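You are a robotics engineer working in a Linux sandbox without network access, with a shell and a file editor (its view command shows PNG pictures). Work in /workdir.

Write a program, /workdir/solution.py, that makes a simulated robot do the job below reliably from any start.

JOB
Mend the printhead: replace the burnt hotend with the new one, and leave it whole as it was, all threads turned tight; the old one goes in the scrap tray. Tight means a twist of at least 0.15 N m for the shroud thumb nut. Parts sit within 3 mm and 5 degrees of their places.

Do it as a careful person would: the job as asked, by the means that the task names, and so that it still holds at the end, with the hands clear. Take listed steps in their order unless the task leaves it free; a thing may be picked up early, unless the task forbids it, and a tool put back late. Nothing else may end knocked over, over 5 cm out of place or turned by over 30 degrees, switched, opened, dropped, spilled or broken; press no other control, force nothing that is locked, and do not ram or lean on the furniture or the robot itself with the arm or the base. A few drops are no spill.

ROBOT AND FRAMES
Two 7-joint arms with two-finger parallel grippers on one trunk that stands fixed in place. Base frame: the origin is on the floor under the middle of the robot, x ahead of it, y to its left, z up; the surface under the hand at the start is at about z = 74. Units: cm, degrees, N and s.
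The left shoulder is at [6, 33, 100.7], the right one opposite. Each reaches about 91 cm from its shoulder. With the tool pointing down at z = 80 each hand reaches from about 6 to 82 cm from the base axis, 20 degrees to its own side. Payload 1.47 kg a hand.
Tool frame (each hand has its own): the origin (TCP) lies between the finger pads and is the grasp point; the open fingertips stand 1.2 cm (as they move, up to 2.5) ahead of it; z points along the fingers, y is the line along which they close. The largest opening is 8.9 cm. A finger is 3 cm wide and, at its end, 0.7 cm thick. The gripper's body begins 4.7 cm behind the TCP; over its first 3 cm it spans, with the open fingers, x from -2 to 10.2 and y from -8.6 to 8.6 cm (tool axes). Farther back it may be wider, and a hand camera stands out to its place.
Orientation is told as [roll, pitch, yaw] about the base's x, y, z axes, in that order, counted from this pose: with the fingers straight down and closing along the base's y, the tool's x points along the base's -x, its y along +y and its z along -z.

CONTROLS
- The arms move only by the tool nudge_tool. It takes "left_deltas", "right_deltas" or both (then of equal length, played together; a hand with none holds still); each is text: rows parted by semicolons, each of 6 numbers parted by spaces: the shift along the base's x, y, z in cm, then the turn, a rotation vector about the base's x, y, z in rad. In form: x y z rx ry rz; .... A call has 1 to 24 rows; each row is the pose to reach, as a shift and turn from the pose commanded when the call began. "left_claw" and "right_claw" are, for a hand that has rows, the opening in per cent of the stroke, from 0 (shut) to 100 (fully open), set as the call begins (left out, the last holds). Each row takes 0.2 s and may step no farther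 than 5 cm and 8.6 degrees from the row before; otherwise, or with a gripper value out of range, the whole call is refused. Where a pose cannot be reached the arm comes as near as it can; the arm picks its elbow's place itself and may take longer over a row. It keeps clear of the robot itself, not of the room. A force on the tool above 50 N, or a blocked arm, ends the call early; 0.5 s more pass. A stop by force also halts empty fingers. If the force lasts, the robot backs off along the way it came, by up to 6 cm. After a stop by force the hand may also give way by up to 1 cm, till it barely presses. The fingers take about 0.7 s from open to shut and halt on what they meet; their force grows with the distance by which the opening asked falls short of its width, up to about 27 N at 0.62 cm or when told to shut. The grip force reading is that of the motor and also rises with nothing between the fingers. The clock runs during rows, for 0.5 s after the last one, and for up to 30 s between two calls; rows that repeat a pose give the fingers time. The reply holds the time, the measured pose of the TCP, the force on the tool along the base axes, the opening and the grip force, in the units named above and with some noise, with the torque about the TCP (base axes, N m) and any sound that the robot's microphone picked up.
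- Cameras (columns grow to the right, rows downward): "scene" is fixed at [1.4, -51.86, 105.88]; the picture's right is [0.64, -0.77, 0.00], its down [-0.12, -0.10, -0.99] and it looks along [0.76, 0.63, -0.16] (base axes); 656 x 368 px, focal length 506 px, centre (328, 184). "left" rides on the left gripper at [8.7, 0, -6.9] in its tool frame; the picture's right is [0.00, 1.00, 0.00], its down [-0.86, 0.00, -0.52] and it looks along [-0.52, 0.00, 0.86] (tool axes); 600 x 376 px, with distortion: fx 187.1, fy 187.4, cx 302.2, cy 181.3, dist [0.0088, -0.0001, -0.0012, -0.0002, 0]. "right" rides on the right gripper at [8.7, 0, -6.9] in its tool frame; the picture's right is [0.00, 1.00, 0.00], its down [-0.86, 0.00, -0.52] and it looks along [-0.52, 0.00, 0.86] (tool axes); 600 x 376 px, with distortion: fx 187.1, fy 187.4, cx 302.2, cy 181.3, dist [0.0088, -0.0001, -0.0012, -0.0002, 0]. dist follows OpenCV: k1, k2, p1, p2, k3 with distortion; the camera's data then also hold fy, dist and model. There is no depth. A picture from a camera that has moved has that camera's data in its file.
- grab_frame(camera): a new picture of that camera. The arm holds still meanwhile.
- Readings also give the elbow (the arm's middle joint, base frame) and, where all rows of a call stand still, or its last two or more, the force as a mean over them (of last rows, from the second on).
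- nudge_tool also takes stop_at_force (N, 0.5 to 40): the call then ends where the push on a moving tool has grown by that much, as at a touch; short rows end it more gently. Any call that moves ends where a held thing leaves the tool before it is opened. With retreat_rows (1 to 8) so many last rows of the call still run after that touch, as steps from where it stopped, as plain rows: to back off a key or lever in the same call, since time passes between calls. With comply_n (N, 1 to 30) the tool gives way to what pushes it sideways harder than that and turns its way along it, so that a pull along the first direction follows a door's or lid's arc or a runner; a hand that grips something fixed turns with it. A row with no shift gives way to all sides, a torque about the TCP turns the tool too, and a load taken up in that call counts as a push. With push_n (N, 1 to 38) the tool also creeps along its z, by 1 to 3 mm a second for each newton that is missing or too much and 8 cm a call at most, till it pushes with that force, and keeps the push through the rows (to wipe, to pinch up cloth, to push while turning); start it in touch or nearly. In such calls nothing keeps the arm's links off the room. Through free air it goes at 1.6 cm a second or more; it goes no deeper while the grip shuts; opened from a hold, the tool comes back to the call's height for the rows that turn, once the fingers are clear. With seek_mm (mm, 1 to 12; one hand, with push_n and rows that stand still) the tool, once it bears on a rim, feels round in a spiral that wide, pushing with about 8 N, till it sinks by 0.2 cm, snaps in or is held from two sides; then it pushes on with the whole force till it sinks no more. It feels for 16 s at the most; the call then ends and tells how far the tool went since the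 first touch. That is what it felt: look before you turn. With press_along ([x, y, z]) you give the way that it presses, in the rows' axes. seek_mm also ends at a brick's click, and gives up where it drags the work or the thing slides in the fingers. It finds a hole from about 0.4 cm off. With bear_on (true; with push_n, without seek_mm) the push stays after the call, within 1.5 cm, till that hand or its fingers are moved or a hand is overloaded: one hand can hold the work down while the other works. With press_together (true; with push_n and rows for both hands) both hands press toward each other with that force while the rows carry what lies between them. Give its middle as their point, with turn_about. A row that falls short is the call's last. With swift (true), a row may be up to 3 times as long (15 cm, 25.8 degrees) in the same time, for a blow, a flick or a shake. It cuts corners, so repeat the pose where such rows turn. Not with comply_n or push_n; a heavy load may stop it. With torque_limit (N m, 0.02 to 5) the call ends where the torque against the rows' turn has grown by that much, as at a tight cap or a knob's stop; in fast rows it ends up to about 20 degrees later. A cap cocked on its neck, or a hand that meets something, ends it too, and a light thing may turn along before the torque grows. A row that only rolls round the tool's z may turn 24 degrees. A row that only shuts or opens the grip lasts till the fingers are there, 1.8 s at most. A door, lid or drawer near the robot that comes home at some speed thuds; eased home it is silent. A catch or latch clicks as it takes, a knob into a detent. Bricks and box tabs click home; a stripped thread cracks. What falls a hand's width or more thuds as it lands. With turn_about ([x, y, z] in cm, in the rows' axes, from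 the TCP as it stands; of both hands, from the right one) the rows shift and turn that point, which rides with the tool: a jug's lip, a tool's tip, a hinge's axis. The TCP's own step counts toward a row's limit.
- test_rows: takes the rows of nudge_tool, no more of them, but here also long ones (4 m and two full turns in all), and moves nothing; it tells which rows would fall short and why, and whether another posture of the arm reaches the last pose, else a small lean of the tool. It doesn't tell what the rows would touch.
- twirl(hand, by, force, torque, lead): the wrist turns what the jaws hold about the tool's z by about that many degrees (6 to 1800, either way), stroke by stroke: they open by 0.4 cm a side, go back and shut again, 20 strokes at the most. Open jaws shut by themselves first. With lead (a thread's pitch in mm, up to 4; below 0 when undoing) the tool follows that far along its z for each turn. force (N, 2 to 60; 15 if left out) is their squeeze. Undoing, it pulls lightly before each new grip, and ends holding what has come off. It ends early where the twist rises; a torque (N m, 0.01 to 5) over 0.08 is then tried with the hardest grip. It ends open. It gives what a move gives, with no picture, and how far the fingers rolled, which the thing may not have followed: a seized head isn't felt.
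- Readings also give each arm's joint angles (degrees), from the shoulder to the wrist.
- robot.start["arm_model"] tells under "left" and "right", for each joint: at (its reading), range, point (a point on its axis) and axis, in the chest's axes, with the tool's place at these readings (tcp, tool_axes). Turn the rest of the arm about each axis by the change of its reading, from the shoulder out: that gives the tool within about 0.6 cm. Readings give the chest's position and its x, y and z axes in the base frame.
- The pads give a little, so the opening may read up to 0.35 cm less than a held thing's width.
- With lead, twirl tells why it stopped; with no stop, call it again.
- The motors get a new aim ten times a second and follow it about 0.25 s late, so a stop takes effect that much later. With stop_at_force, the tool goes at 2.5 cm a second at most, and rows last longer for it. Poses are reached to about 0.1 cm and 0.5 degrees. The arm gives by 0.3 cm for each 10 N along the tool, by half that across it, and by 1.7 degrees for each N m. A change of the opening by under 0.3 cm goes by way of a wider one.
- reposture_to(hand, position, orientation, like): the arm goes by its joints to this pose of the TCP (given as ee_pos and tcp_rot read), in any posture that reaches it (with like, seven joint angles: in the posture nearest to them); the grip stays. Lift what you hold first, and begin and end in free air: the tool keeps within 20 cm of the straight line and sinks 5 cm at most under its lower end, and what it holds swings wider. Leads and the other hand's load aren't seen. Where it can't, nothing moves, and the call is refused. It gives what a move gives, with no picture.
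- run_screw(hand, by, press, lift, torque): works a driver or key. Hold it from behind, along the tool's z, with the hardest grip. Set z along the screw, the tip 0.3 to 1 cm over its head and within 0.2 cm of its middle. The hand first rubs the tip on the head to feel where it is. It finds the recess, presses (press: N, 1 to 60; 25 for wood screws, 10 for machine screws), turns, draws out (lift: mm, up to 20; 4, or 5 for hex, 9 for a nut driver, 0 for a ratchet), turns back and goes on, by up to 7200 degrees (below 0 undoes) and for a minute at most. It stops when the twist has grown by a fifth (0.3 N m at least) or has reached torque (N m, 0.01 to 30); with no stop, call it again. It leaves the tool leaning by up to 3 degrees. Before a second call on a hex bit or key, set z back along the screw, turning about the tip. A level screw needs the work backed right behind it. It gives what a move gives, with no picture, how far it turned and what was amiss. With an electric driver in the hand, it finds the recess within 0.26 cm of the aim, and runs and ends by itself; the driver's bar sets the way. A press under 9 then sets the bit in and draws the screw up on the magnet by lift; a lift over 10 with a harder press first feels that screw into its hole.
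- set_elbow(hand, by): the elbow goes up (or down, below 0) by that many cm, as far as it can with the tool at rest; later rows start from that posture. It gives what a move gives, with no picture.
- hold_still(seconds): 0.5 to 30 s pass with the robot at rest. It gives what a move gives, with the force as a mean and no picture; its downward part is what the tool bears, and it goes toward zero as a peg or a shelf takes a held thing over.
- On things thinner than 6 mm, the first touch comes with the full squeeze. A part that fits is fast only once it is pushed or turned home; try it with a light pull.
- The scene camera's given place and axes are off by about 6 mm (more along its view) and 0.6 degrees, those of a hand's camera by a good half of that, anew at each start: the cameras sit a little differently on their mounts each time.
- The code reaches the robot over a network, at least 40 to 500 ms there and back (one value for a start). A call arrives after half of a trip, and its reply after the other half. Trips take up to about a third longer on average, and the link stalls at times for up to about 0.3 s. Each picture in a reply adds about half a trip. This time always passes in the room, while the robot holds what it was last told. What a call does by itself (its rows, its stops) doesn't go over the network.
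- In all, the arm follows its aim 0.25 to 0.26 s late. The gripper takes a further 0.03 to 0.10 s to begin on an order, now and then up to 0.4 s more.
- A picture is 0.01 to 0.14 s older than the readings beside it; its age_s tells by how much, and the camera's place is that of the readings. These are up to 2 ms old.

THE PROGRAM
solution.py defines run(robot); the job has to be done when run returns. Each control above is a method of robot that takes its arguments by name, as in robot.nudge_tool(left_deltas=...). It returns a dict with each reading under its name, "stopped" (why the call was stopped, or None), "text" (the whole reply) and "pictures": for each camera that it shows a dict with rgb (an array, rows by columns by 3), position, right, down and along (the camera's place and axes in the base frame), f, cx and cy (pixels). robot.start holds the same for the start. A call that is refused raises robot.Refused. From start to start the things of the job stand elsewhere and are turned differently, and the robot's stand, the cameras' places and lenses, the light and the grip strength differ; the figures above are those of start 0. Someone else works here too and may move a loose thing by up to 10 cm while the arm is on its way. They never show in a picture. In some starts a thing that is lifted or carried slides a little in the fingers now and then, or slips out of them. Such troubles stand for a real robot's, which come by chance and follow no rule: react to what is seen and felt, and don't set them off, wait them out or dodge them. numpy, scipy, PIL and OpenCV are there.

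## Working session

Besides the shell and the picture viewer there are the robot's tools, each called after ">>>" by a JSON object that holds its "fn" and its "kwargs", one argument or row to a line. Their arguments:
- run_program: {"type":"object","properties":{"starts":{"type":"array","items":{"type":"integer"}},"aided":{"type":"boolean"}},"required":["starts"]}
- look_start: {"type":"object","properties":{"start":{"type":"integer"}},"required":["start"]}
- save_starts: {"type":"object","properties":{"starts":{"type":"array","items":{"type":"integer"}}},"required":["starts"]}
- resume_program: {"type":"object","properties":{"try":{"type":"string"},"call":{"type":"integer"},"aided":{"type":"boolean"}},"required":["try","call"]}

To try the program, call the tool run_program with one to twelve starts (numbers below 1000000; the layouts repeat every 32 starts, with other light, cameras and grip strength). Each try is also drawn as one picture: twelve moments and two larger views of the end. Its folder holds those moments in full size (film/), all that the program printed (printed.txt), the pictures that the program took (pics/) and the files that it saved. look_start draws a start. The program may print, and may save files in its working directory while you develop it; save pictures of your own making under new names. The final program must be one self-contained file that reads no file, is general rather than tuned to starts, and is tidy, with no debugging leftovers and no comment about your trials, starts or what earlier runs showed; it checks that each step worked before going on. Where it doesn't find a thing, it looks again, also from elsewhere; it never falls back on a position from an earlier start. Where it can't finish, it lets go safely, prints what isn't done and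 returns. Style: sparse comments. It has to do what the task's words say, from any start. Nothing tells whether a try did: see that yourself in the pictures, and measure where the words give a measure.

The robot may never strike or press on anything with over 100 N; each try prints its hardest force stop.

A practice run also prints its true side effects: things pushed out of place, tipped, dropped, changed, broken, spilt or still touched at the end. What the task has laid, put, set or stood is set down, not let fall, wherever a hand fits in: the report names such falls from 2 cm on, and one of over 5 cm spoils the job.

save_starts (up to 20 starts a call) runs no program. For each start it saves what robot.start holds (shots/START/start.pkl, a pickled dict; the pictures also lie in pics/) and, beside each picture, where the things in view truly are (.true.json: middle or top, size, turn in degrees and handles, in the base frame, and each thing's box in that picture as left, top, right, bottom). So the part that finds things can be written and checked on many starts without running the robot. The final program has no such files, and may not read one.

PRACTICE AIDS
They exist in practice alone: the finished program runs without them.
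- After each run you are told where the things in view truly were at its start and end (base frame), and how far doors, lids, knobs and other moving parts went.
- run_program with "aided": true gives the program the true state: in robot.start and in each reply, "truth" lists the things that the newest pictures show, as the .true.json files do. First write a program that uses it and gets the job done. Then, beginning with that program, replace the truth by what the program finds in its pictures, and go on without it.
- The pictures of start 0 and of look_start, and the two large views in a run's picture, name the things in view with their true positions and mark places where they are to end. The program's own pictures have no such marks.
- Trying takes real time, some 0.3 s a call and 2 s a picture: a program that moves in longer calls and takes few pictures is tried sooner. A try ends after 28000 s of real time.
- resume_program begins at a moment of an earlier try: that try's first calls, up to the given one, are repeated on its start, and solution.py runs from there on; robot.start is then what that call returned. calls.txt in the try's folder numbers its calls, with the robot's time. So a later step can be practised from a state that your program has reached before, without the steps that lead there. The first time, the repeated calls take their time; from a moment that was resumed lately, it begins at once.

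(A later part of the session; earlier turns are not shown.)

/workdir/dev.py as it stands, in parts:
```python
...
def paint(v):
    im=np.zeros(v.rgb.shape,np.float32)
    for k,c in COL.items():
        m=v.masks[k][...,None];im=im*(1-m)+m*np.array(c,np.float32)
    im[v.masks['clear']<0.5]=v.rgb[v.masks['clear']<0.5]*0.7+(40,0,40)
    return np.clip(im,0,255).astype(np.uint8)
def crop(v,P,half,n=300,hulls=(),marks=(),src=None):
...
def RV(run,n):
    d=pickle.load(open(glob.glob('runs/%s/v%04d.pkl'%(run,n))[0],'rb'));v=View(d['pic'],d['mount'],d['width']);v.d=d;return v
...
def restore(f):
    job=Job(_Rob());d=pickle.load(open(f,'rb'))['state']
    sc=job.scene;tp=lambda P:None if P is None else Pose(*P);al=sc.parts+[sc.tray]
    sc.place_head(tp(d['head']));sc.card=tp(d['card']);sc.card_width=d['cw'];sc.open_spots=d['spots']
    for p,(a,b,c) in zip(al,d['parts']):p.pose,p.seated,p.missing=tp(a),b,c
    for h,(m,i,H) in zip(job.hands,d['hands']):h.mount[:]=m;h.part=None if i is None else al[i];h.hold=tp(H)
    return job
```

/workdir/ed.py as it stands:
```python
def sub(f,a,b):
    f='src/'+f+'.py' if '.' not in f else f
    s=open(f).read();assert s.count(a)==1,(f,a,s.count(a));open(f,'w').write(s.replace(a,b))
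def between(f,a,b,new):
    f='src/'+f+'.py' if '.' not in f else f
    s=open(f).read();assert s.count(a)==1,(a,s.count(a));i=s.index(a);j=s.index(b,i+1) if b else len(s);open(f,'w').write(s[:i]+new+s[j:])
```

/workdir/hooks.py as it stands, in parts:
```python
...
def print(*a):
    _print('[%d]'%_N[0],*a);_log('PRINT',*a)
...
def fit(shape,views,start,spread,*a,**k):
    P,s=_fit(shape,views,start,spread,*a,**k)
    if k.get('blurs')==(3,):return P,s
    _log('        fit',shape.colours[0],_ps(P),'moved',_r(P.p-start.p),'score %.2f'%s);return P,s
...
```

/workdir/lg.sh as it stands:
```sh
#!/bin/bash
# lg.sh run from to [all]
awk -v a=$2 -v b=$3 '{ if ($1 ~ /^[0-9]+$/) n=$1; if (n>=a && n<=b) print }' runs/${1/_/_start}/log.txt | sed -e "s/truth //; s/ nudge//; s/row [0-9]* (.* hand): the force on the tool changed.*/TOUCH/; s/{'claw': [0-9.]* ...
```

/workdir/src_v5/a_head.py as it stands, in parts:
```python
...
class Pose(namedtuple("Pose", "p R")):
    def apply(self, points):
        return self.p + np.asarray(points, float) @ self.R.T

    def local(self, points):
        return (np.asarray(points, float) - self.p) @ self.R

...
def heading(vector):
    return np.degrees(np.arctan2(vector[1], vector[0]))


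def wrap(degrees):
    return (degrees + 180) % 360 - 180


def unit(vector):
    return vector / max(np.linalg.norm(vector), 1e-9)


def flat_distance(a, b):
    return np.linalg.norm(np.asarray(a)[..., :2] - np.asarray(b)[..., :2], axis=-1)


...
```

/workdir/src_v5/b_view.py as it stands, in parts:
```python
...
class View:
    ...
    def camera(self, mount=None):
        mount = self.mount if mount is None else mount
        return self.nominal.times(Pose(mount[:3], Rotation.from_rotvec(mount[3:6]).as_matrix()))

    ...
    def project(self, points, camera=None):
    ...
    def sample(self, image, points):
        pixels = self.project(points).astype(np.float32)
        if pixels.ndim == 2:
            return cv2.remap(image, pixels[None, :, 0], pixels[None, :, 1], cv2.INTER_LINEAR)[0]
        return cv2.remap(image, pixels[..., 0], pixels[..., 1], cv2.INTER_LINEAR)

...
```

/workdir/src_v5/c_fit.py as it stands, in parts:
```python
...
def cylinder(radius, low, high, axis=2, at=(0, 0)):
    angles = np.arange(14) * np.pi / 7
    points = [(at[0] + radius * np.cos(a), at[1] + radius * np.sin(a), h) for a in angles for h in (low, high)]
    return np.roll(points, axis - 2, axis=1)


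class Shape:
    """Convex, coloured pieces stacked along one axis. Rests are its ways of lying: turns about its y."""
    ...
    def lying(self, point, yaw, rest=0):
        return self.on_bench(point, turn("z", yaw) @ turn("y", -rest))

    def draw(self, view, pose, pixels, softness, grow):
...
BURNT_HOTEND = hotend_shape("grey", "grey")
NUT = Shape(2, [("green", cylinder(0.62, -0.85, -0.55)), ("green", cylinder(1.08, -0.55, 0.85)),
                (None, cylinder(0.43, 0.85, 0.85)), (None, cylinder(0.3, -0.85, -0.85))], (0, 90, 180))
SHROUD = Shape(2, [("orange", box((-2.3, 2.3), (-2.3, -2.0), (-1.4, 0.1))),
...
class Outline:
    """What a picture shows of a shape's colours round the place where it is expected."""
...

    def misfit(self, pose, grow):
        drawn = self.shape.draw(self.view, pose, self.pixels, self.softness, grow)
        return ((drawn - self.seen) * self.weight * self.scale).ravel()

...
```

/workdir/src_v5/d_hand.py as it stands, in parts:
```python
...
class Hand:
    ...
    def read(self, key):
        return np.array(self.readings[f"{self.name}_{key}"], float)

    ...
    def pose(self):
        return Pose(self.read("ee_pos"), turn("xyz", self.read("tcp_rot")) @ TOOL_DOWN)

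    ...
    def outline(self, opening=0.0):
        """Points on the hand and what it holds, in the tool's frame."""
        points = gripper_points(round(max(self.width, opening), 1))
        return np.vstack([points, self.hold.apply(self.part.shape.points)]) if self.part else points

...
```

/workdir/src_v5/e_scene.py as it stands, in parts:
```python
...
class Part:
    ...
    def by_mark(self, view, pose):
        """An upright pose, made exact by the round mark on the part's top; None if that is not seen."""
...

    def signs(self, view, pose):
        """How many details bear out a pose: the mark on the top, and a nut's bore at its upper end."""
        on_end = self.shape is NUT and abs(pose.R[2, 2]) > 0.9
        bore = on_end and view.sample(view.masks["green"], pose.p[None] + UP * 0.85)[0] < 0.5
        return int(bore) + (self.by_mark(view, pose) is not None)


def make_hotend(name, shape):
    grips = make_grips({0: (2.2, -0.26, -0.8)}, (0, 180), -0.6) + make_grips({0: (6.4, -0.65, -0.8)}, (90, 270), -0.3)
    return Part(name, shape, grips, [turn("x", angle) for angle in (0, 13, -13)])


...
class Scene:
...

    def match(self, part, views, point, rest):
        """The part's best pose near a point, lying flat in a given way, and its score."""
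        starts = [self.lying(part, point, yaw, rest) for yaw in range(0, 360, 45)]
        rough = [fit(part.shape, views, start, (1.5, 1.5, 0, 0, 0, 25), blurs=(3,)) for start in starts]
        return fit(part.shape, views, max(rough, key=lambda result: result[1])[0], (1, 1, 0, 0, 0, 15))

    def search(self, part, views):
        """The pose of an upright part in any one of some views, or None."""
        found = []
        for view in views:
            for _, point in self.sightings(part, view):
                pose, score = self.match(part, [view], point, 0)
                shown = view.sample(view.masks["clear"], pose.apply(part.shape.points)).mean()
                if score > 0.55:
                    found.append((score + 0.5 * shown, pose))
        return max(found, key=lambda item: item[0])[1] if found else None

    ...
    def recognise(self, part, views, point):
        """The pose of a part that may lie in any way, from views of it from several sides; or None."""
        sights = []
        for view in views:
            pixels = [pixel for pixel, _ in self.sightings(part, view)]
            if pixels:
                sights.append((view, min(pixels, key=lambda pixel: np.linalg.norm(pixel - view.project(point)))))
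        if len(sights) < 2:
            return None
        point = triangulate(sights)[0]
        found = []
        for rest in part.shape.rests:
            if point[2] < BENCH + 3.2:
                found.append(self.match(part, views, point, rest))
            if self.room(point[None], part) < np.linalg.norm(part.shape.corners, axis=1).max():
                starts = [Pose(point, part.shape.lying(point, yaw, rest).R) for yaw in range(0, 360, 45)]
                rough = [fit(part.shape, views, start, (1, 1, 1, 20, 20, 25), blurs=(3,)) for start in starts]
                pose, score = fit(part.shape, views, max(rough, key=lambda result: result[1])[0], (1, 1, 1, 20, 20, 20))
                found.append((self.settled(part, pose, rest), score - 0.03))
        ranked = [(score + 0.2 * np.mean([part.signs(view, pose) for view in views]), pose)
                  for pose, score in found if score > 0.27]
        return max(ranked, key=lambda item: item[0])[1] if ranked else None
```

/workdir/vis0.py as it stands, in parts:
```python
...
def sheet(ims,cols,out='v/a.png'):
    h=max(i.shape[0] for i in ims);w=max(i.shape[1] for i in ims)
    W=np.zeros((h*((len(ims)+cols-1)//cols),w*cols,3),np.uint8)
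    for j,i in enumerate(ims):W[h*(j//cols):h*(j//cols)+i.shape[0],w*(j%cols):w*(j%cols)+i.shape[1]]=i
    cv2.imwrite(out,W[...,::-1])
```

View /workdir/v/a.png

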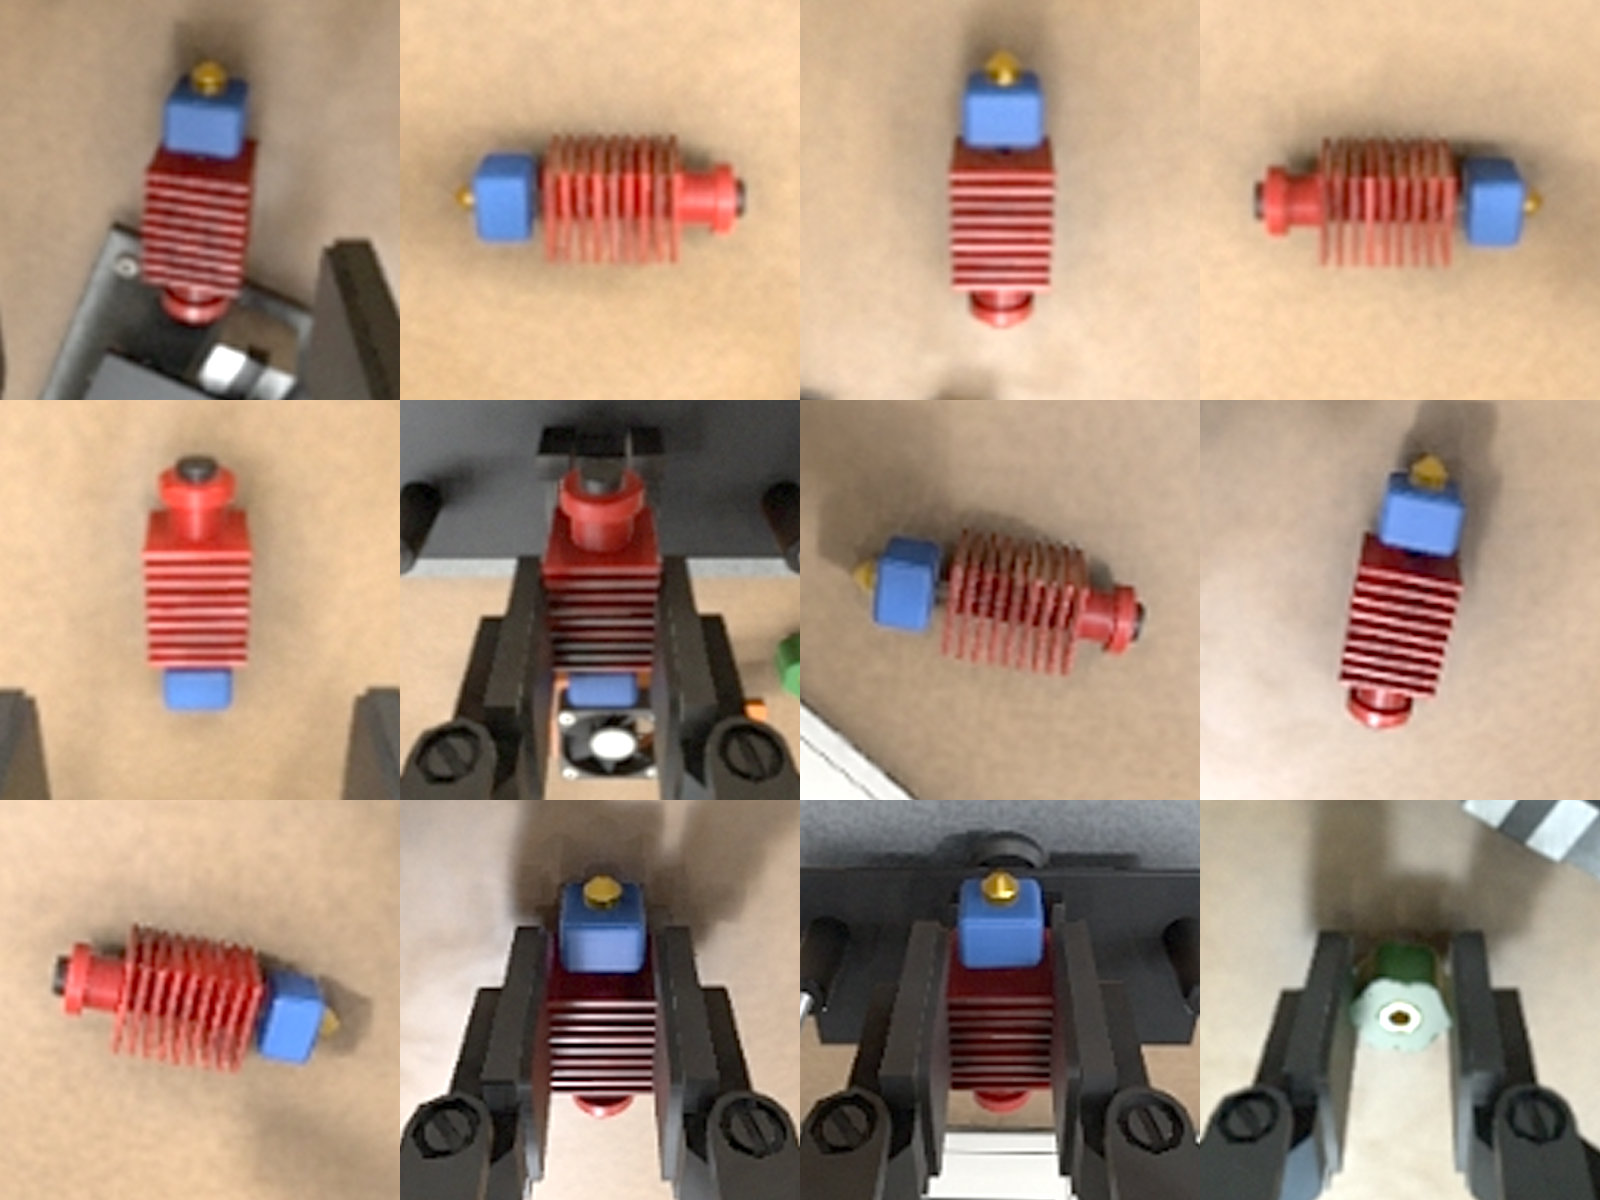

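```bash
cd /workdir && ./lg.sh 034_183 311 320 | cut -c1-160; ./lg.sh 034_183 93 101 | cut -c1-160; ls /tmp/*.py | head -50; cat > /tmp/a.py <<'E'
from dev import *
ims=[]
for r,n,P in [('034_start160',120,(73.1,29.4,75.1)),('034_start162',131,(66.8,22.4,75.2)),('034_start162',127,(66.8,22.4,75.2)),('034_start183',314,(67.7,-2.8,75.1))]:
    try:v=RV(r,n)
    except Exception as e: print(r,n,e);continue
    ims.append(crop(v,P,4.5,400));ims.append(crop(v,P,4.5,400,src=paint(v)))
    px=v.project(np.array(P)).astype(int)
    print(r,[v.rgb[px[1]+d,px[0]].tolist() for d in range(-36,14,4)])
sheet(ims,4)
E
python3 /tmp/a.py
```

```text
 311 look left
   new hotend [66.2,10.5,78.0] -90.0 0 [76.9,79.1] in tool [4.85,0.41,7.63]
   fan shroud [66.6,10.5,79.1] -90.0 0 [77.7,80.5] in tool [4.84,0.01,6.53]
   nut [66.5,15.3,80.4] 115.0 0 [79.5,81.2] in tool [0.04,0.11,5.26]
     == nut_gap cpu 0.0 0.03000000000000047
STEP 9 fit_nut after call 311 real 1201
     == plan cpu 0.6 ('thumb nut','left','cost 0.8',(-90,True,-25,0),'to','[55.51,-1.49,75.08] y14.5 t[-0.0,90.0]',False)
     == take thumb nut left (-90,True,-25,0) cost 0.8
 312 1092.9 l 11 [67.91,-2.61,81.9] y134.4 t[0.1,5.3] w 4.67 F [0.0,-0.1,0.5] J7 -13.1 J [24.0,56.0,9.0]   
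 313 look left
   nut [67.7,-2.8,75.1] -126.0 90 [73.7,76.5] in tool [-0.64,0.27,6.77]
   fit green [67.83,-2.84,75.08] y-129.4 t[0.0,-90.0] moved [-0.05,-0.08,0.0] score 0.73
 314 1094.7 l 4 [67.59,-2.69,80.44] y140.6 t[-0.3,5.1] w 3.7 F [-0.5,-0.2,-0.1] J7 -6.4 J [26.0,57.0,8.0]   
 315 1097.0 l 9 [67.72,-2.77,77.61] y140.6 t[-0.3,5.1] w 3.7 F [-0.2,-0.2,1.0] J7 -6.3 J [26.0,59.0,8.0] {'force': 5.0}  
 316 1097.8 l 1 [67.7,-2.76,77.48] y140.6 t[-0.3,5.1] w 3.67 F [-0.7,-0.3,0.2] J7 -6.3 J [26.0,59.0,8.0]   
 317 1099.1 l 2 [67.72,-2.75,77.49] y140.6 t[-0.2,4.6] w 2.21 F [0.2,-1.5,-0.2] J7 -6.5 J [26.0,60.0,8.0]   
 318 1100.7 l 2 [67.72,-2.75,77.49] y140.6 t[-0.2,4.6] w 3.71 F [-0.9,-0.1,0.9] J7 -6.4 J [26.0,60.0,8.0]   
 319 1102.2 l 5 [67.7,-2.73,81.91] y140.6 t[-0.2,4.6] w 3.71 F [0.2,0.9,0.0] J7 -6.6 J [26.0,56.0,8.0]   
PRINT Trying again: the fingers did not get hold of the thumb nut.
 320 1107.6 l 20 [37.65,28.39,99.98] y35.6 w 3.71 F [-0.5,0.4,-0.4] J7 -138.5 J [3.0,-31.0,4.0]   
  93  502.9 l 11 [54.45,4.55,81.87] y179.3 w 5.21 F [-0.5,-0.6,-0.4] J7 32.0 J [26.0,28.0,4.0]   
  94 look left
   new hotend [55.5,4.9,75.1] -92.0 0 [74.0,76.2] in tool [1.03,-0.33,6.77]
   fit blue [55.8,4.83,75.1] y-2.3 moved [0.72,0.2,0.0] score 0.90
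  95  504.7 l 4 [55.21,4.93,80.38] y177.8 w 4.21 F [-0.6,0.4,0.2] J7 29.5 J [25.0,30.0,5.0]   
  96  507.0 l 9 [55.23,4.93,77.32] y177.8 w 4.21 F [-0.2,0.0,-0.3] J7 29.7 J [26.0,33.0,4.0] {'force': 5.0}  
  97  508.6 l 2 [55.23,4.93,77.32] y177.8 w 2.2 F [-0.6,-0.3,-0.8] J7 29.7 J [26.0,33.0,4.0]   
  98 look left
   new hotend [55.5,4.9,75.1] -93.0 0 [74.0,76.2] in tool [0.27,0.02,2.22]
   fit blue [55.99,4.9,75.1] y-2.2 moved [0.19,-0.01,-0.0] score 0.74
     == seen_hold cpu 0.1 [0.77,0.0,2.22]
  99  512.1 l 14 [65.58,10.5,82.11] y179.7 w 2.2 F [-0.9,-0.1,-0.2] J7 21.5 J [18.0,41.0,3.0]   
 100 look left
   new hotend [65.8,10.5,79.7] -90.0 0 [78.5,80.8] in tool [0.22,-0.01,2.41]
   fit blue [66.56,10.49,79.89] y-0.3 moved [0.21,-0.0,0.0] score 0.73
     == seen_hold cpu 0.1 [0.98,0.0,2.22]
PRINT Trying again: the new hotend has slid in the fingers.
 101  516.4 l 17 [58.91,-1.5,80.01] y179.7 w 2.2 F [1.1,-0.4,0.2] J7 34.8 J [30.0,42.0,4.0]   
/tmp/a.py
/tmp/d.py
/tmp/e.py
/tmp/e1.py
/tmp/sol_026.py
/tmp/st.py
/tmp/st2.py
/tmp/t.py
/tmp/x.py
/tmp/y.py
034_start160 [[91.0, 66.0, 16.0], [71.0, 55.0, 22.0], [16.0, 21.0, 31.0], [27.0, 44.0, 79.0], [64.0, 85.0, 136.0], [69.0, 88.0, 137.0], [67.0, 84.0, 130.0], [5.0, 2.0, 19.0], [17.0, 0.0, 3.0], [23.0, 0.0, 2.0], [11.0, 0.0, 0.0], [10.0, 0.0, 0.0], [13.0, 0.0, 0.0]]
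034_start162 [[40.0, 35.0, 24.0], [39.0, 34.0, 23.0], [35.0, 30.0, 19.0], [27.0, 23.0, 16.0], [19.0, 16.0, 11.0], [10.0, 19.0, 7.0], [11.0, 22.0, 8.0], [17.0, 30.0, 14.0], [106.0, 124.0, 114.0], [112.0, 130.0, 116.0], [114.0, 117.0, 99.0], [38.0, 32.0, 11.0], [107.0, 125.0, 113.0]]
034_start162 [[119.0, 110.0, 93.0], [103.0, 95.0, 80.0], [84.0, 77.0, 63.0], [70.0, 61.0, 47.0], [55.0, 48.0, 35.0], [38.0, 33.0, 22.0], [18.0, 27.0, 12.0], [20.0, 36.0, 17.0], [110.0, 153.0, 124.0], [128.0, 161.0, 116.0], [91.0, 97.0, 53.0], [133.0, 161.0, 124.0], [128.0, 162.0, 138.0]]
034_start183 314 list index out of range
```

View /workdir/v/a.png

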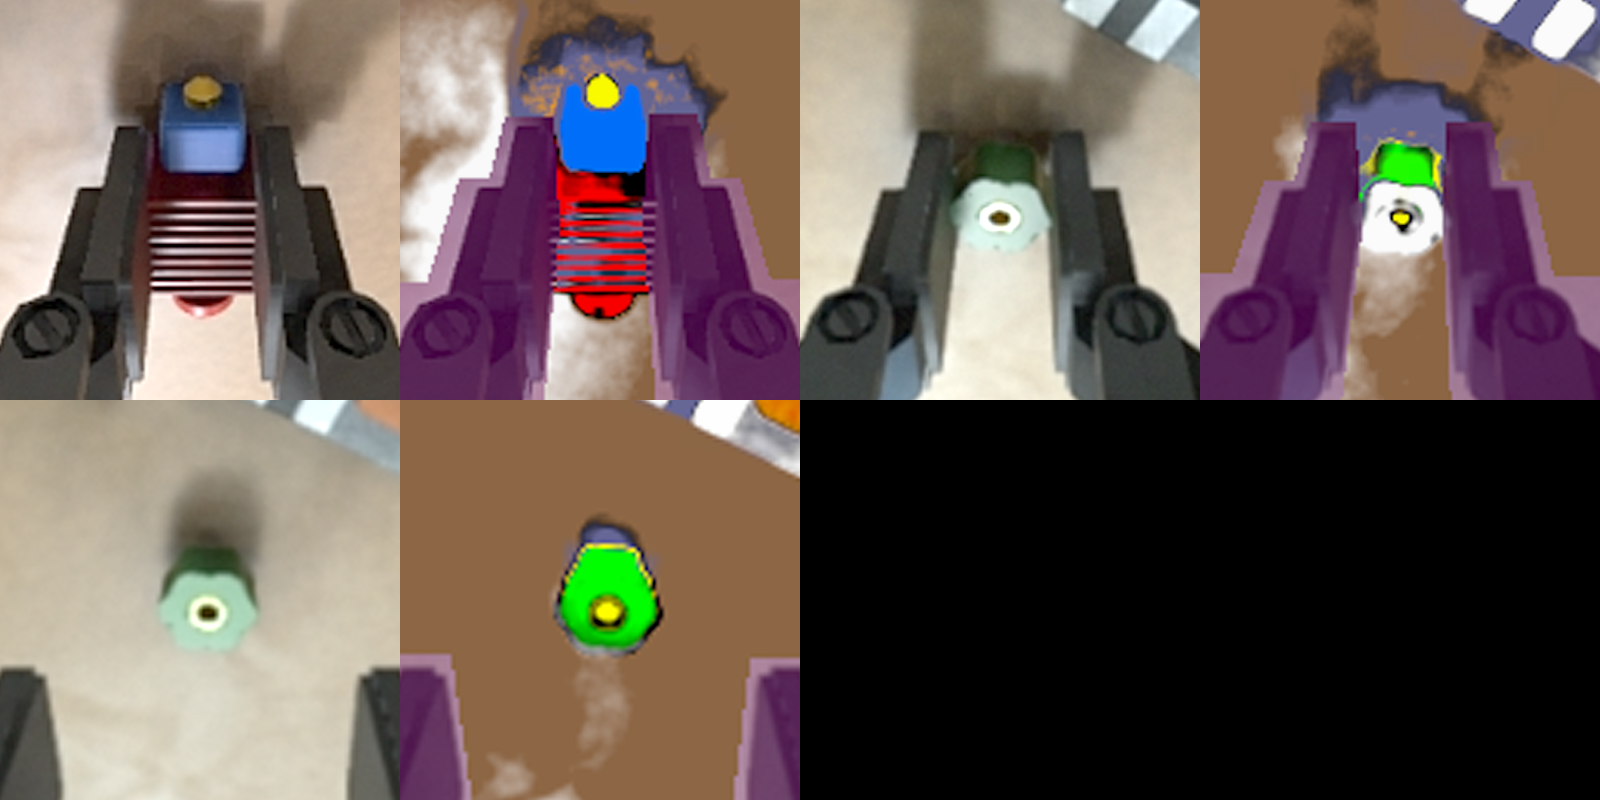

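```bash
cd /workdir && for f in /tmp/e.py /tmp/e1.py /tmp/d.py; do echo "## $f"; cat $f | head -40; done; cat ed.py; cat mock2.py
```

```text
## /tmp/e.py
from ed import *
sub('src/g_job.py','''            while "come off" not in stopped:
                if turned > 2 * THREAD_DEGREES:
                    hand.rise(HOVER, 4.2)
                    nut.lose(nut.seat)
                    raise Trouble("a thumb nut does not come off")
''','''            while "come off" not in stopped:
                if turned > 2 * THREAD_DEGREES or hand.width < EMPTY:
                    hand.rise(HOVER, 4.2)
                    nut.lose(nut.seat)
                    raise Trouble("a thumb nut did not come off in the fingers")
''')
sub('src/g_job.py','while not tight and turned < THREAD_DEGREES + 600:','while not tight and turned < THREAD_DEGREES + 600 and hand.width > EMPTY:')
sub('src/d_hand.py','self.width < 0.9 or','self.width < EMPTY or')
sub('src/a_head.py','''HOME_JOINTS = [6, -35, 0, 140, 0, 73, -144]
''','''HOME_JOINTS = [6, -35, 0, 140, 0, 73, -144]
EMPTY = 0.9  # fingers that shut closer than this hold nothing
''')
## /tmp/e1.py
from ed import *
between('d_hand','    def reaches(self, pose):','    def outline(','''    def stretch(self, pose):
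        """How far the wrist would be from the shoulder at a pose."""
        along, across = pose.R[:, 2], pose.p - self.shoulder
        depth = across @ along
        return np.hypot(depth - 24.7, np.linalg.norm(across - depth * along) - 7.6)

    def reaches(self, pose):
        along = pose.R[:, 2]
        natural = along[2] < -0.75 or abs(wrap(heading(along) - heading(pose.p - self.shoulder))) < 35
        return natural and 25 < self.stretch(pose) < 64.2 and abs(self.wrist_angle(pose)) < 168

''')
sub('f_handling','''        if tool.R[2, 2] > -0.4 or not hand.reaches(tool):
            return -1
''','''        if tool.R[2, 2] > -0.4 or not hand.reaches(tool) or hand.stretch(tool.shifted(UP * HOVER)) > 64.7:
            return -1
''')
sub('f_handling','''            room = self.room_for(hand, part, pose, grip) if tilt < 42 else -1
''','''            fitting = hand is self.main and tilt < 5 and not grip.offset if part.seated else tilt < 42
            room = self.room_for(hand, part, pose, grip) if fitting else -1
''')
sub('f_handling','''                picks.append(Pick(cost + abs(hand.wrist_angle(tool) + 55) / 250, hand, pose, grip))
''','''                cost += abs(hand.wrist_angle(tool) + 55) / 250 + max(0, hand.stretch(tool) - 63)
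                picks.append(Pick(cost, hand, pose, grip))
''')
## /tmp/d.py
from dev import *
job=restore('runs/022_start3/step5.pkl');sc=job.scene
for ns in ((68,70,72),(82,84,86)):
    V=[RV('023_start3',n) for n in ns];t=time.time();s,P=sc.find_fins(V);print(round(s,3),P.p.round(2),round(heading(P.R[:,0])),sc.at_head(sc.burnt,P),round(time.time()-t,1))
v=RV('023_start3',89);v.hide(sc.dark_things());Q,s=fit(BURNT_HOTEND,[v],P,(.7,.7,0,0,0,10));print(Q.p,heading(Q.R[:,0]),s)
for v in V:v.hide(sc.dark_things())
sc.burnt.lose(sc.burnt.seat)
Q2=sc.recognise(sc.burnt,V,P.p);print(Q2)
sheet([show_fit(v,BURNT_HOTEND,Q2 or Q,7,330) for v in V]+[crop(v,P.p,7,330,src=paint(v)) for v in V],3)
def sub(f,a,b):
    f='src/'+f+'.py' if '.' not in f else f
    s=open(f).read();assert s.count(a)==1,(f,a,s.count(a));open(f,'w').write(s.replace(a,b))
def between(f,a,b,new):
    f='src/'+f+'.py' if '.' not in f else f
    s=open(f).read();assert s.count(a)==1,(a,s.count(a));i=s.index(a);j=s.index(b,i+1) if b else len(s);open(f,'w').write(s[:i]+new+s[j:])
"""random drop poses: does the planner get the part home?"""
from mock import *
import io,contextlib
def settle_on_head(sc,part,P):
    for z in np.arange(9,0,-.1):
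        Q=Pose(np.r_[P.p[:2],P.p[2]+z],P.R)
        if sc.clearance(Q.apply(part.shape.points),part).min()<0: return Q.shifted(UP*.12)
    return P
seed=int(sys.argv[1]);bad=0
for i in range(seed,seed+int(sys.argv[2])):
    rng=np.random.default_rng(i);s=int(rng.integers(32));job=make(s);sc=job.scene;S=steps(job)
    k=int(rng.choice([3,4,5,6,7]));part={3:sc.burnt,4:sc.new,5:sc.shroud,6:sc.nuts[0],7:sc.nuts[1]}[k]
    for st in S[:k]: job.attempt(*st)
    rest=int(rng.choice(part.shape.rests))
    xy=sc.head.p+[rng.uniform(-14,5),rng.uniform(-13,13),0]
    P=part.shape.lying(xy,rng.uniform(0,360),rest);P=settle_on_head(sc,part,P)
    part.pose,part.seated,part.missing=P,False,True;job.log.clear();job.rob.notes.clear();job.rob.t=0;t=time.process_time()
    b=io.StringIO()
    with contextlib.redirect_stdout(b):
        try: job.attempt(*S[k]);res='ok'
        except GiveUp as e: res='GIVEUP '+str(e)[:20]
    print(i,'L%d'%s,part.name,rest,sc.head.local(P.p).round(1),'yaw %d'%(heading(P.R[:,1])-90),res,'cpu %.0f sim %.0f'%(time.process_time()-t,job.rob.t),' '.join(job.log).replace(', ',',')[:90],sorted(set(job.rob.notes))[:2],set(l[14:] for l in b.getvalue().splitlines() if 'not yet' not in l) or '',flush=True)
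```

```bash
cd /workdir && cat > nutbench.py <<'E'
"""all recorded nut recognitions, redone offline"""
from dev import *
import re,os
def cases():
    out=[]
    for lg in sorted(glob.glob('runs/0[23]*/log.txt')):
        run=lg.split('/')[1];L=open(lg).read().splitlines();looks=[]
        if int(run[:3])<22: continue
        for i,l in enumerate(L):
            m=re.match(r'\s*(\d+) look',l)
            if m: looks.append(int(m[1]))
            if '== recognise' in l and 'fit green' in L[i-1] and 'None' not in l:
                p=np.array(eval(re.search(r'\(\[[^\]]*\]',l)[0][1:]));out.append((run,looks[-3:],p))
    return out
def load(c):
    run,ns,p=c;V=[RV(run,n) for n in ns]
    T=[t for v in V for t in v.d['truth'] or [] if 'nut' in t['name']]
    if not T: return None
    t=min(T,key=lambda t:np.linalg.norm(np.array(t['centre'])-p))
    if np.linalg.norm(np.array(t['centre'])-p)>1.5: return None
    st=sorted(glob.glob('runs/%s/step[2-9].pkl'%run));st=[s for s in st if pickle.load(open(s,'rb'))['n']<ns[0]] or st[:1]
    job=restore(st[-1]);sc=job.scene
    for n in sc.nuts:n.missing=True
    nut=sc.nuts[0];nut.pose=Pose(p,np.eye(3));nut.seated=False
    return sc,nut,V,t
if __name__=='__main__':
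    bad=0;C=cases();t0=time.time()
    for k,c in enumerate(C):
        if len(sys.argv)>1 and k%2!=int(sys.argv[1]):continue
        x=load(c)
        if x is None: continue
        sc,nut,V,t=x;P=sc.recognise(nut,V,c[2])
        if P is None: print(k,c[0],c[1],'NONE',t['tilt']);bad+=1;continue
        tilt=np.degrees(np.arccos(np.clip(P.R[2,2],-1,1)));d=flat_distance(P.p,t['centre'])
        e=abs(wrap(2*(heading(P.R[:,2])-t['yaw']-90)))/2 if 80<t['tilt']<100 else 0
        ok=abs(tilt-t['tilt'])<15 and e<25
        bad+=not ok
        if not ok or 20<t['tilt']<160:print(k,c[0],c[1],'true',t['tilt'],'got %.0f'%tilt,'axis err %.0f'%e,'head %.0f'%heading(P.R[:,2]),'d %.2f'%d,'' if ok else 'BAD',flush=True)
    print(len(C),'bad',bad,'t %.0f'%(time.time()-t0))
E
(python3 nutbench.py 0 > /tmp/n0.txt & python3 nutbench.py 1 > /tmp/n1.txt; wait); cat /tmp/n0.txt /tmp/n1.txt | sort -n
```

```text
0 022_start31 [54, 56, 58] true 90 got 90 axis err 2 head -136 d 0.06 
3 024_start40 [34, 36, 38] true 90 got 90 axis err 0 head -75 d 0.03 
5 024_start42 [306, 308, 310] true 90 got 90 axis err 6 head -96 d 0.08 
6 024_start42 [324, 326, 328] true 90 got 90 axis err 1 head -109 d 0.03 
7 024_start42 [343, 345, 347] true 90 got 90 axis err 0 head -124 d 0.01 
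11 026_start104 [228, 231, 233] true 81 got 90 axis err 35 head 1 d 0.27 BAD
12 026_start104 [249, 251, 253] true 90 got 90 axis err 1 head 178 d 0.02 
18 026_start109 [67, 69, 71] true 90 got 90 axis err 5 head 23 d 0.07 
19 026_start109 [151, 153, 155] true 90 got 90 axis err 5 head 23 d 0.08 
20 026_start109 [254, 256, 258] true 90 got 90 axis err 21 head -118 d 0.16 
21 026_start109 [270, 272, 274] true 90 got 90 axis err 18 head -121 d 0.14 
22 026_start109 [293, 295, 297] true 90 got 90 axis err 0 head -121 d 0.06 
24 026_start120 [47, 49, 51] true 90 got 90 axis err 2 head 8 d 0.04 
31 026_start125 [241, 243, 245] true 90 got 90 axis err 1 head -0 d 0.11 
37 026_start127 [366, 368, 370] true 90 got 90 axis err 1 head 0 d 0.10 
38 026_start127 [384, 386, 388] true 90 got 90 axis err 2 head -26 d 0.09 
39 026_start127 [403, 405, 407] true 90 got 90 axis err 2 head -39 d 0.07 
47 034_start183 [57, 59, 61] true 90 got 90 axis err 81 head 45 d 0.19 BAD
48 034_start183 [153, 156, 158] true 45 got 0 axis err 0 head 0 d 0.24 BAD
49 034_start183 [176, 178, 180] true 46 got 0 axis err 0 head 0 d 0.28 BAD
50 034_start183 [191, 193, 195] true 45 got 0 axis err 0 head 0 d 0.21 BAD
51 034_start183 [211, 213, 215] true 46 got 0 axis err 0 head 0 d 0.21 BAD
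52 034_start183 [226, 228, 230] true 45 got 0 axis err 0 head 0 d 0.13 BAD
53 034_start183 [246, 248, 250] true 45 got 0 axis err 0 head 0 d 0.11 BAD
54 034_start183 [266, 268, 270] true 90 got 90 axis err 3 head -144 d 0.02 
56 034_start183 [326, 328, 330] true 90 got 90 axis err 83 head 42 d 0.18 BAD
57 034_start183 [344, 346, 348] true 90 got 90 axis err 1 head 26 d 0.14 
58 034_start183 [366, 368, 370] true 90 got 90 axis err 2 head 7 d 0.03 
60 bad 4 t 70
60 bad 5 t 68
```

```bash
cd /workdir && cat > /tmp/e.py <<'E'
from ed import *
sub('c_fit','''NUT = Shape(2, [("green", cylinder(0.62, -0.85, -0.55)), ("green", cylinder(1.08, -0.55, 0.85)),
                (None, cylinder(0.43, 0.85, 0.85)), (None, cylinder(0.3, -0.85, -0.85))], (0, 90, 180))''',
'''NUT = Shape(2, [("green", cylinder(0.62, -0.85, -0.4)), ("green", cylinder(1.08, -0.4, 0.85)),
                (None, cylinder(0.43, 0.85, 0.85)), (None, cylinder(0.3, -0.85, -0.85))], (0, 45, 90, 180))''')
between('e_scene','    def signs(self','\n\ndef make_hotend','''    def signs(self, view, pose):
        """How many details bear out a pose: the mark on the top, and a nut's bore at the end that faces the camera."""
        facing = unit(pose.local(view.camera().p))[2]
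        end = pose.apply([(0, 0, 0.85 * np.sign(facing))])
        bore = self.shape is NUT and abs(facing) > 0.35 and view.sample(view.masks["green"], end)[0] < 0.5
        return int(bore) + (self.by_mark(view, pose) is not None)
''')
between('e_scene','    def match(self','    def search(','''    def match(self, part, views, point, rest, count=1):
        """The part's best poses near a point, lying flat in a given way, with their scores."""
        starts = [self.lying(part, point, yaw, rest) for yaw in range(0, 360, 45)]
        rough = [fit(part.shape, views, start, (1.5, 1.5, 0, 0, 0, 25), blurs=(3,)) for start in starts]
        rough.sort(key=lambda result: -result[1])
        return [fit(part.shape, views, pose, (1, 1, 0, 0, 0, 15)) for pose, _ in rough[:count]]

''')
sub('e_scene','pose, score = self.match(part, [view], point, 0)','(pose, score), = self.match(part, [view], point, 0)')
sub('e_scene','found.append(self.match(part, views, point, rest))','found += self.match(part, views, point, rest, 8 if part.shape is NUT and rest % 180 else 1)')
E
python3 /tmp/e.py; (python3 nutbench.py 0 > /tmp/n0.txt & python3 nutbench.py 1 > /tmp/n1.txt; wait); cat /tmp/n0.txt /tmp/n1.txt | sort -n
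```

```text
0 022_start31 [54, 56, 58] true 90 got 90 axis err 2 head -136 d 0.03 
3 024_start40 [34, 36, 38] true 90 got 90 axis err 1 head -76 d 0.05 
5 024_start42 [306, 308, 310] true 90 got 90 axis err 15 head 75 d 0.27 
6 024_start42 [324, 326, 328] true 90 got 90 axis err 0 head -110 d 0.06 
7 024_start42 [343, 345, 347] true 90 got 90 axis err 1 head -125 d 0.04 
11 026_start104 [228, 231, 233] true 81 got 90 axis err 7 head 153 d 0.04 
12 026_start104 [249, 251, 253] true 90 got 90 axis err 0 head 179 d 0.03 
18 026_start109 [67, 69, 71] true 90 got 90 axis err 55 head 153 d 0.15 BAD
19 026_start109 [151, 153, 155] true 90 got 90 axis err 7 head 21 d 0.05 
20 026_start109 [254, 256, 258] true 90 got 90 axis err 23 head 60 d 0.01 
21 026_start109 [270, 272, 274] true 90 got 90 axis err 70 head 147 d 0.23 BAD
22 026_start109 [293, 295, 297] true 90 got 90 axis err 1 head -122 d 0.08 
24 026_start120 [47, 49, 51] true 90 got 90 axis err 2 head 8 d 0.06 
31 026_start125 [241, 243, 245] true 90 got 90 axis err 1 head 0 d 0.14 
37 026_start127 [366, 368, 370] true 90 got 90 axis err 0 head 1 d 0.13 
38 026_start127 [384, 386, 388] true 90 got 90 axis err 2 head -26 d 0.12 
39 026_start127 [403, 405, 407] true 90 got 90 axis err 2 head -39 d 0.10 
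47 034_start183 [57, 59, 61] true 90 got 90 axis err 12 head -48 d 0.22 
48 034_start183 [153, 156, 158] true 45 got 45 axis err 0 head -16 d 0.07 
49 034_start183 [176, 178, 180] true 46 got 45 axis err 0 head -20 d 0.09 
50 034_start183 [191, 193, 195] true 45 got 45 axis err 0 head -36 d 0.09 
51 034_start183 [211, 213, 215] true 46 got 45 axis err 0 head -38 d 0.03 
52 034_start183 [226, 228, 230] true 45 got 45 axis err 0 head -150 d 0.05 
53 034_start183 [246, 248, 250] true 45 got 45 axis err 0 head -155 d 0.05 
54 034_start183 [266, 268, 270] true 90 got 90 axis err 1 head -142 d 0.04 
56 034_start183 [326, 328, 330] true 90 got 90 axis err 8 head -49 d 0.18 
57 034_start183 [344, 346, 348] true 90 got 90 axis err 13 head 14 d 0.09 
58 034_start183 [366, 368, 370] true 90 got 90 axis err 1 head 8 d 0.02 
60 bad 1 t 149
60 bad 1 t 150
```

```bash
cd /workdir && cat > /tmp/a.py <<'E'
from nutbench import *
C=cases();ims=[]
for k in (5,18,20,21,47,57):
    sc,nut,V,t=load(C[k]);P=sc.recognise(nut,V,C[k][2]);print(k,t['yaw'],heading(P.R[:,2]))
    for v in V: ims+=[crop(v,P.p,2.2,250,[P.apply(p) for c,p in NUT.pieces[1:]]),crop(v,P.p,2.2,250,src=paint(v))]
sheet(ims,6)
E
python3 /tmp/a.py
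```

```text
5 0.0 75.09110508679498
18 118.0 152.92750304655402
20 173.0 60.3834801930431
21 167.0 147.42505808748555
47 -126.0 -48.12720235528704
57 117.0 14.335923092686974
```

View /workdir/v/a.png

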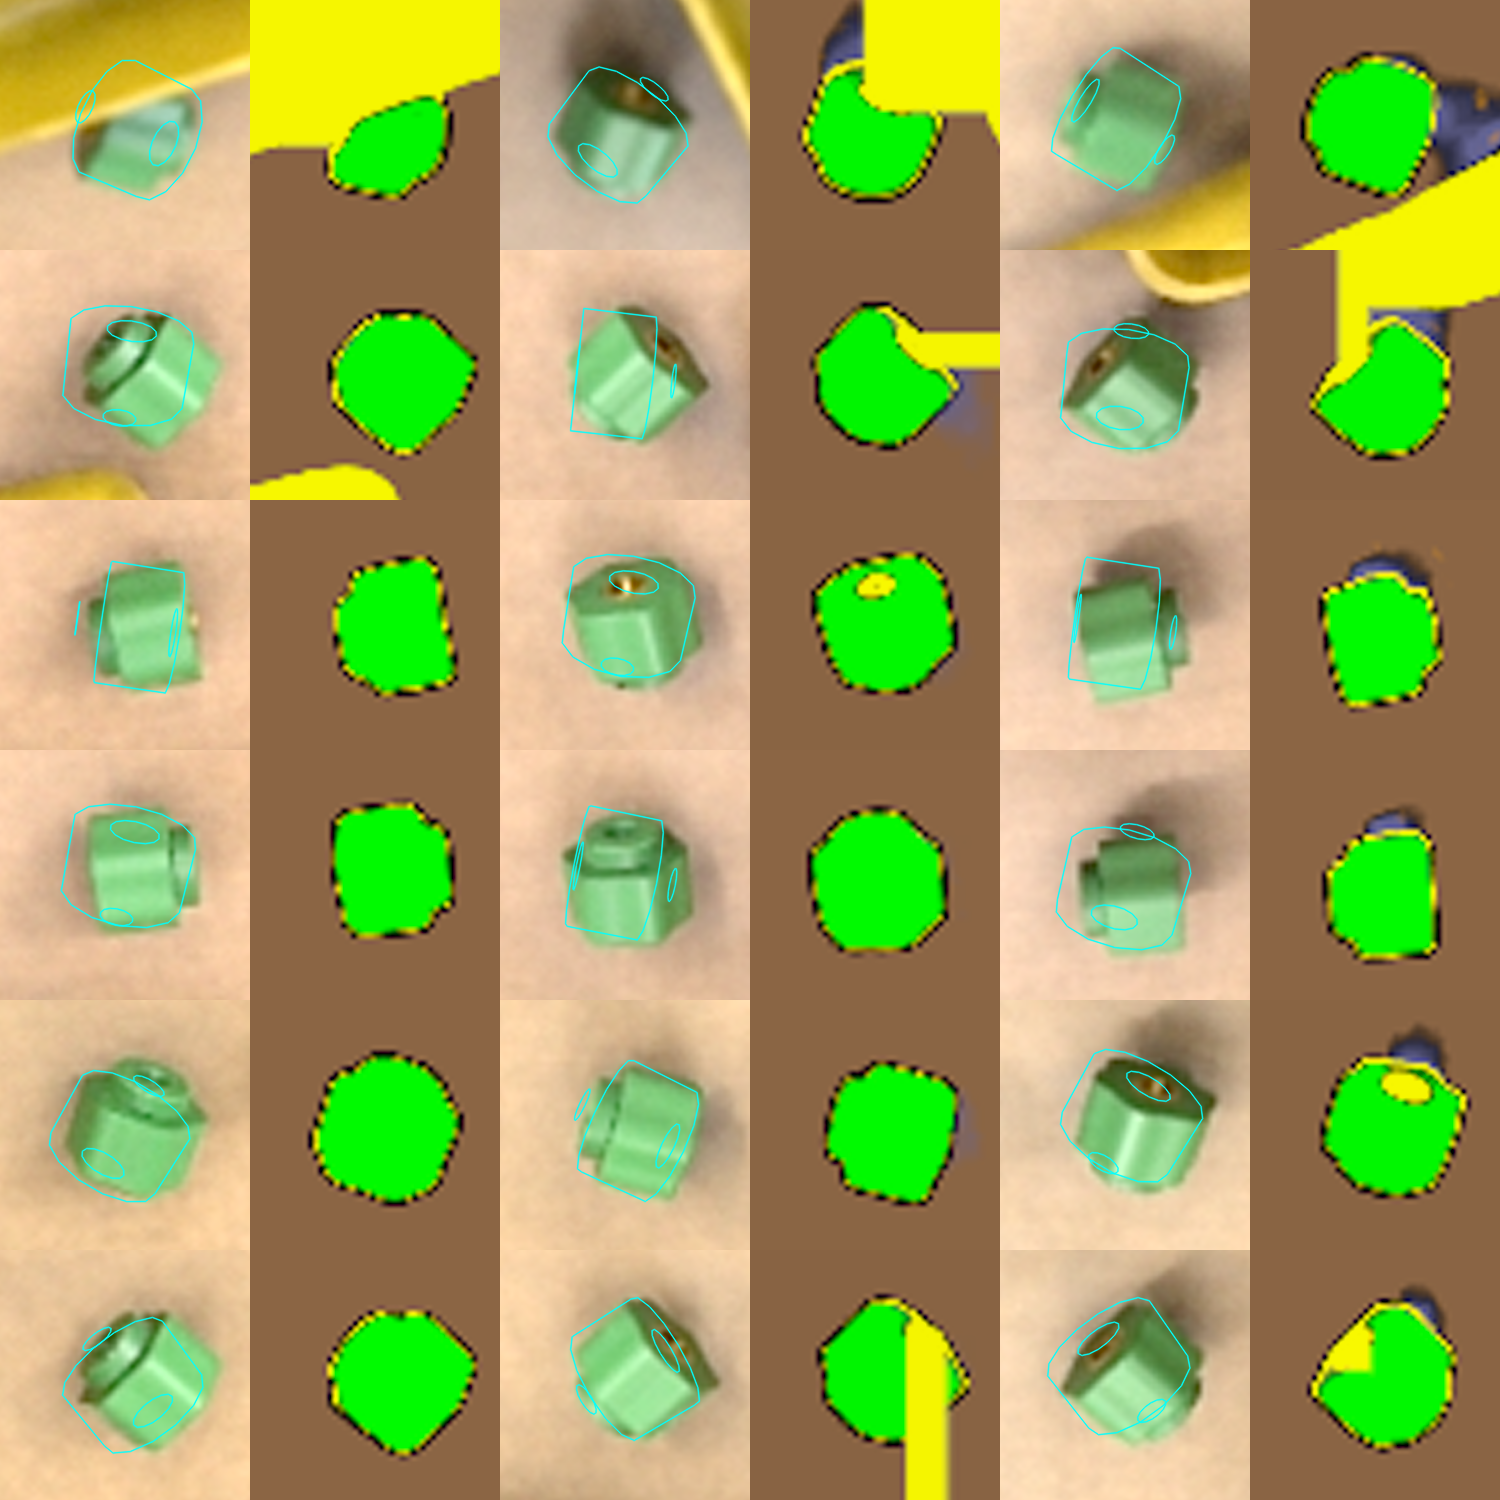

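```bash
cd /workdir && cat > /tmp/e.py <<'E'
from ed import *
between('c_fit','    def misfit(self, pose, grow):',None,'''    def misfit(self, pose, slip, grow):
        drawn = self.shape.draw(self.view, pose, self.pixels + slip, self.softness, grow)
        return ((drawn - self.seen) * self.weight * self.scale).ravel()

    def overlap(self, pose, slip):
        drawn = self.shape.draw(self.view, pose, self.pixels + slip, self.softness, 0.3)
        weight = self.weight * np.where(drawn.sum(0) > 0.02, 1, 0.5)
        return (np.minimum(drawn, self.seen) * weight).sum() / ((np.maximum(drawn, self.seen) * weight).sum() + 10)


def fit(shape, views, start, spread, axes=np.eye(3), blurs=(2.5, 0.8), slack=0.0):
    """The pose near start that matches the views best, and how well (0 to 1).

    spread: how far it may be expected to be off, along the axes in cm and about them in degrees.
    slack: by how many pixels the camera's aim may be off, alike in all views.
    """
    spread = np.r_[spread, slack, slack]
    free = spread > 0

    def posed(values):
        change = np.zeros(8)
        change[free] = values[1:] * spread[free]
        spin = Rotation.from_rotvec(axes @ np.radians(change[3:6])).as_matrix()
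        return Pose(start.p + axes @ change[:3], spin @ start.R), change[6:]

    values = np.zeros(1 + free.sum())
    for blur in blurs:
        outlines = [Outline(shape, view, posed(values)[0], blur) for view in views]
        values = least_squares(
            lambda x: np.concatenate([o.misfit(*posed(x), 0.3 + 0.6 * x[0]) for o in outlines] + [x]),
            values, x_scale="jac", ftol=2e-3, max_nfev=12).x
    return posed(values)[0], np.mean([outline.overlap(*posed(values)) for outline in outlines])
''')
between('e_scene','    def match(self','    def search(','''    def match(self, part, views, point, rest, count=1):
        """The part's best poses near a point, lying flat in a given way, with their scores."""
        slack = 2.0 if len(views) > 2 else 0.0
        starts = [self.lying(part, point, yaw, rest) for yaw in range(0, 360, 45)]
        rough = [fit(part.shape, views, start, (1.5, 1.5, 0, 0, 0, 25), blurs=(3,), slack=slack) for start in starts]
        rough.sort(key=lambda result: -result[1])
        return [fit(part.shape, views, pose, (1, 1, 0, 0, 0, 15), slack=slack) for pose, _ in rough[:count]]

''')
sub('e_scene','8 if part.shape is NUT and rest % 180 else 1','4 if part.shape is NUT and rest % 180 else 1')
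E
python3 /tmp/e.py; (python3 nutbench.py 0 > /tmp/n0.txt & python3 nutbench.py 1 > /tmp/n1.txt; wait); cat /tmp/n0.txt /tmp/n1.txt | sort -n
```

```text
0 022_start31 [54, 56, 58] true 90 got 90 axis err 2 head -136 d 0.04 
3 024_start40 [34, 36, 38] true 90 got 90 axis err 1 head -76 d 0.05 
5 024_start42 [306, 308, 310] true 90 got 90 axis err 4 head -94 d 0.12 
6 024_start42 [324, 326, 328] true 90 got 90 axis err 1 head -109 d 0.07 
7 024_start42 [343, 345, 347] true 90 got 90 axis err 3 head -121 d 0.04 
11 026_start104 [228, 231, 233] true 81 got 90 axis err 7 head 153 d 0.06 
12 026_start104 [249, 251, 253] true 90 got 90 axis err 0 head 179 d 0.03 
18 026_start109 [67, 69, 71] true 90 got 90 axis err 2 head 26 d 0.13 
19 026_start109 [151, 153, 155] true 90 got 90 axis err 1 head 27 d 0.11 
20 026_start109 [254, 256, 258] true 90 got 90 axis err 0 head 83 d 0.08 
21 026_start109 [270, 272, 274] true 90 got 90 axis err 1 head -102 d 0.10 
22 026_start109 [293, 295, 297] true 90 got 90 axis err 1 head -122 d 0.08 
24 026_start120 [47, 49, 51] true 90 got 90 axis err 2 head 8 d 0.06 
31 026_start125 [241, 243, 245] true 90 got 90 axis err 1 head -0 d 0.13 
37 026_start127 [366, 368, 370] true 90 got 90 axis err 1 head 0 d 0.13 
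38 026_start127 [384, 386, 388] true 90 got 90 axis err 2 head -26 d 0.11 
39 026_start127 [403, 405, 407] true 90 got 90 axis err 3 head -38 d 0.09 
47 034_start183 [57, 59, 61] true 90 got 90 axis err 3 head -39 d 0.21 
48 034_start183 [153, 156, 158] true 45 got 45 axis err 0 head -16 d 0.06 
49 034_start183 [176, 178, 180] true 46 got 45 axis err 0 head -20 d 0.09 
50 034_start183 [191, 193, 195] true 45 got 45 axis err 0 head -36 d 0.10 
51 034_start183 [211, 213, 215] true 46 got 45 axis err 0 head -38 d 0.03 
52 034_start183 [226, 228, 230] true 45 got 45 axis err 0 head -150 d 0.05 
53 034_start183 [246, 248, 250] true 45 got 45 axis err 0 head -155 d 0.06 
54 034_start183 [266, 268, 270] true 90 got 90 axis err 2 head -143 d 0.05 
56 034_start183 [326, 328, 330] true 90 got 90 axis err 3 head -44 d 0.15 
57 034_start183 [344, 346, 348] true 90 got 90 axis err 1 head 26 d 0.13 
58 034_start183 [366, 368, 370] true 90 got 90 axis err 1 head 8 d 0.01 
60 bad 0 t 376
60 bad 0 t 378
```

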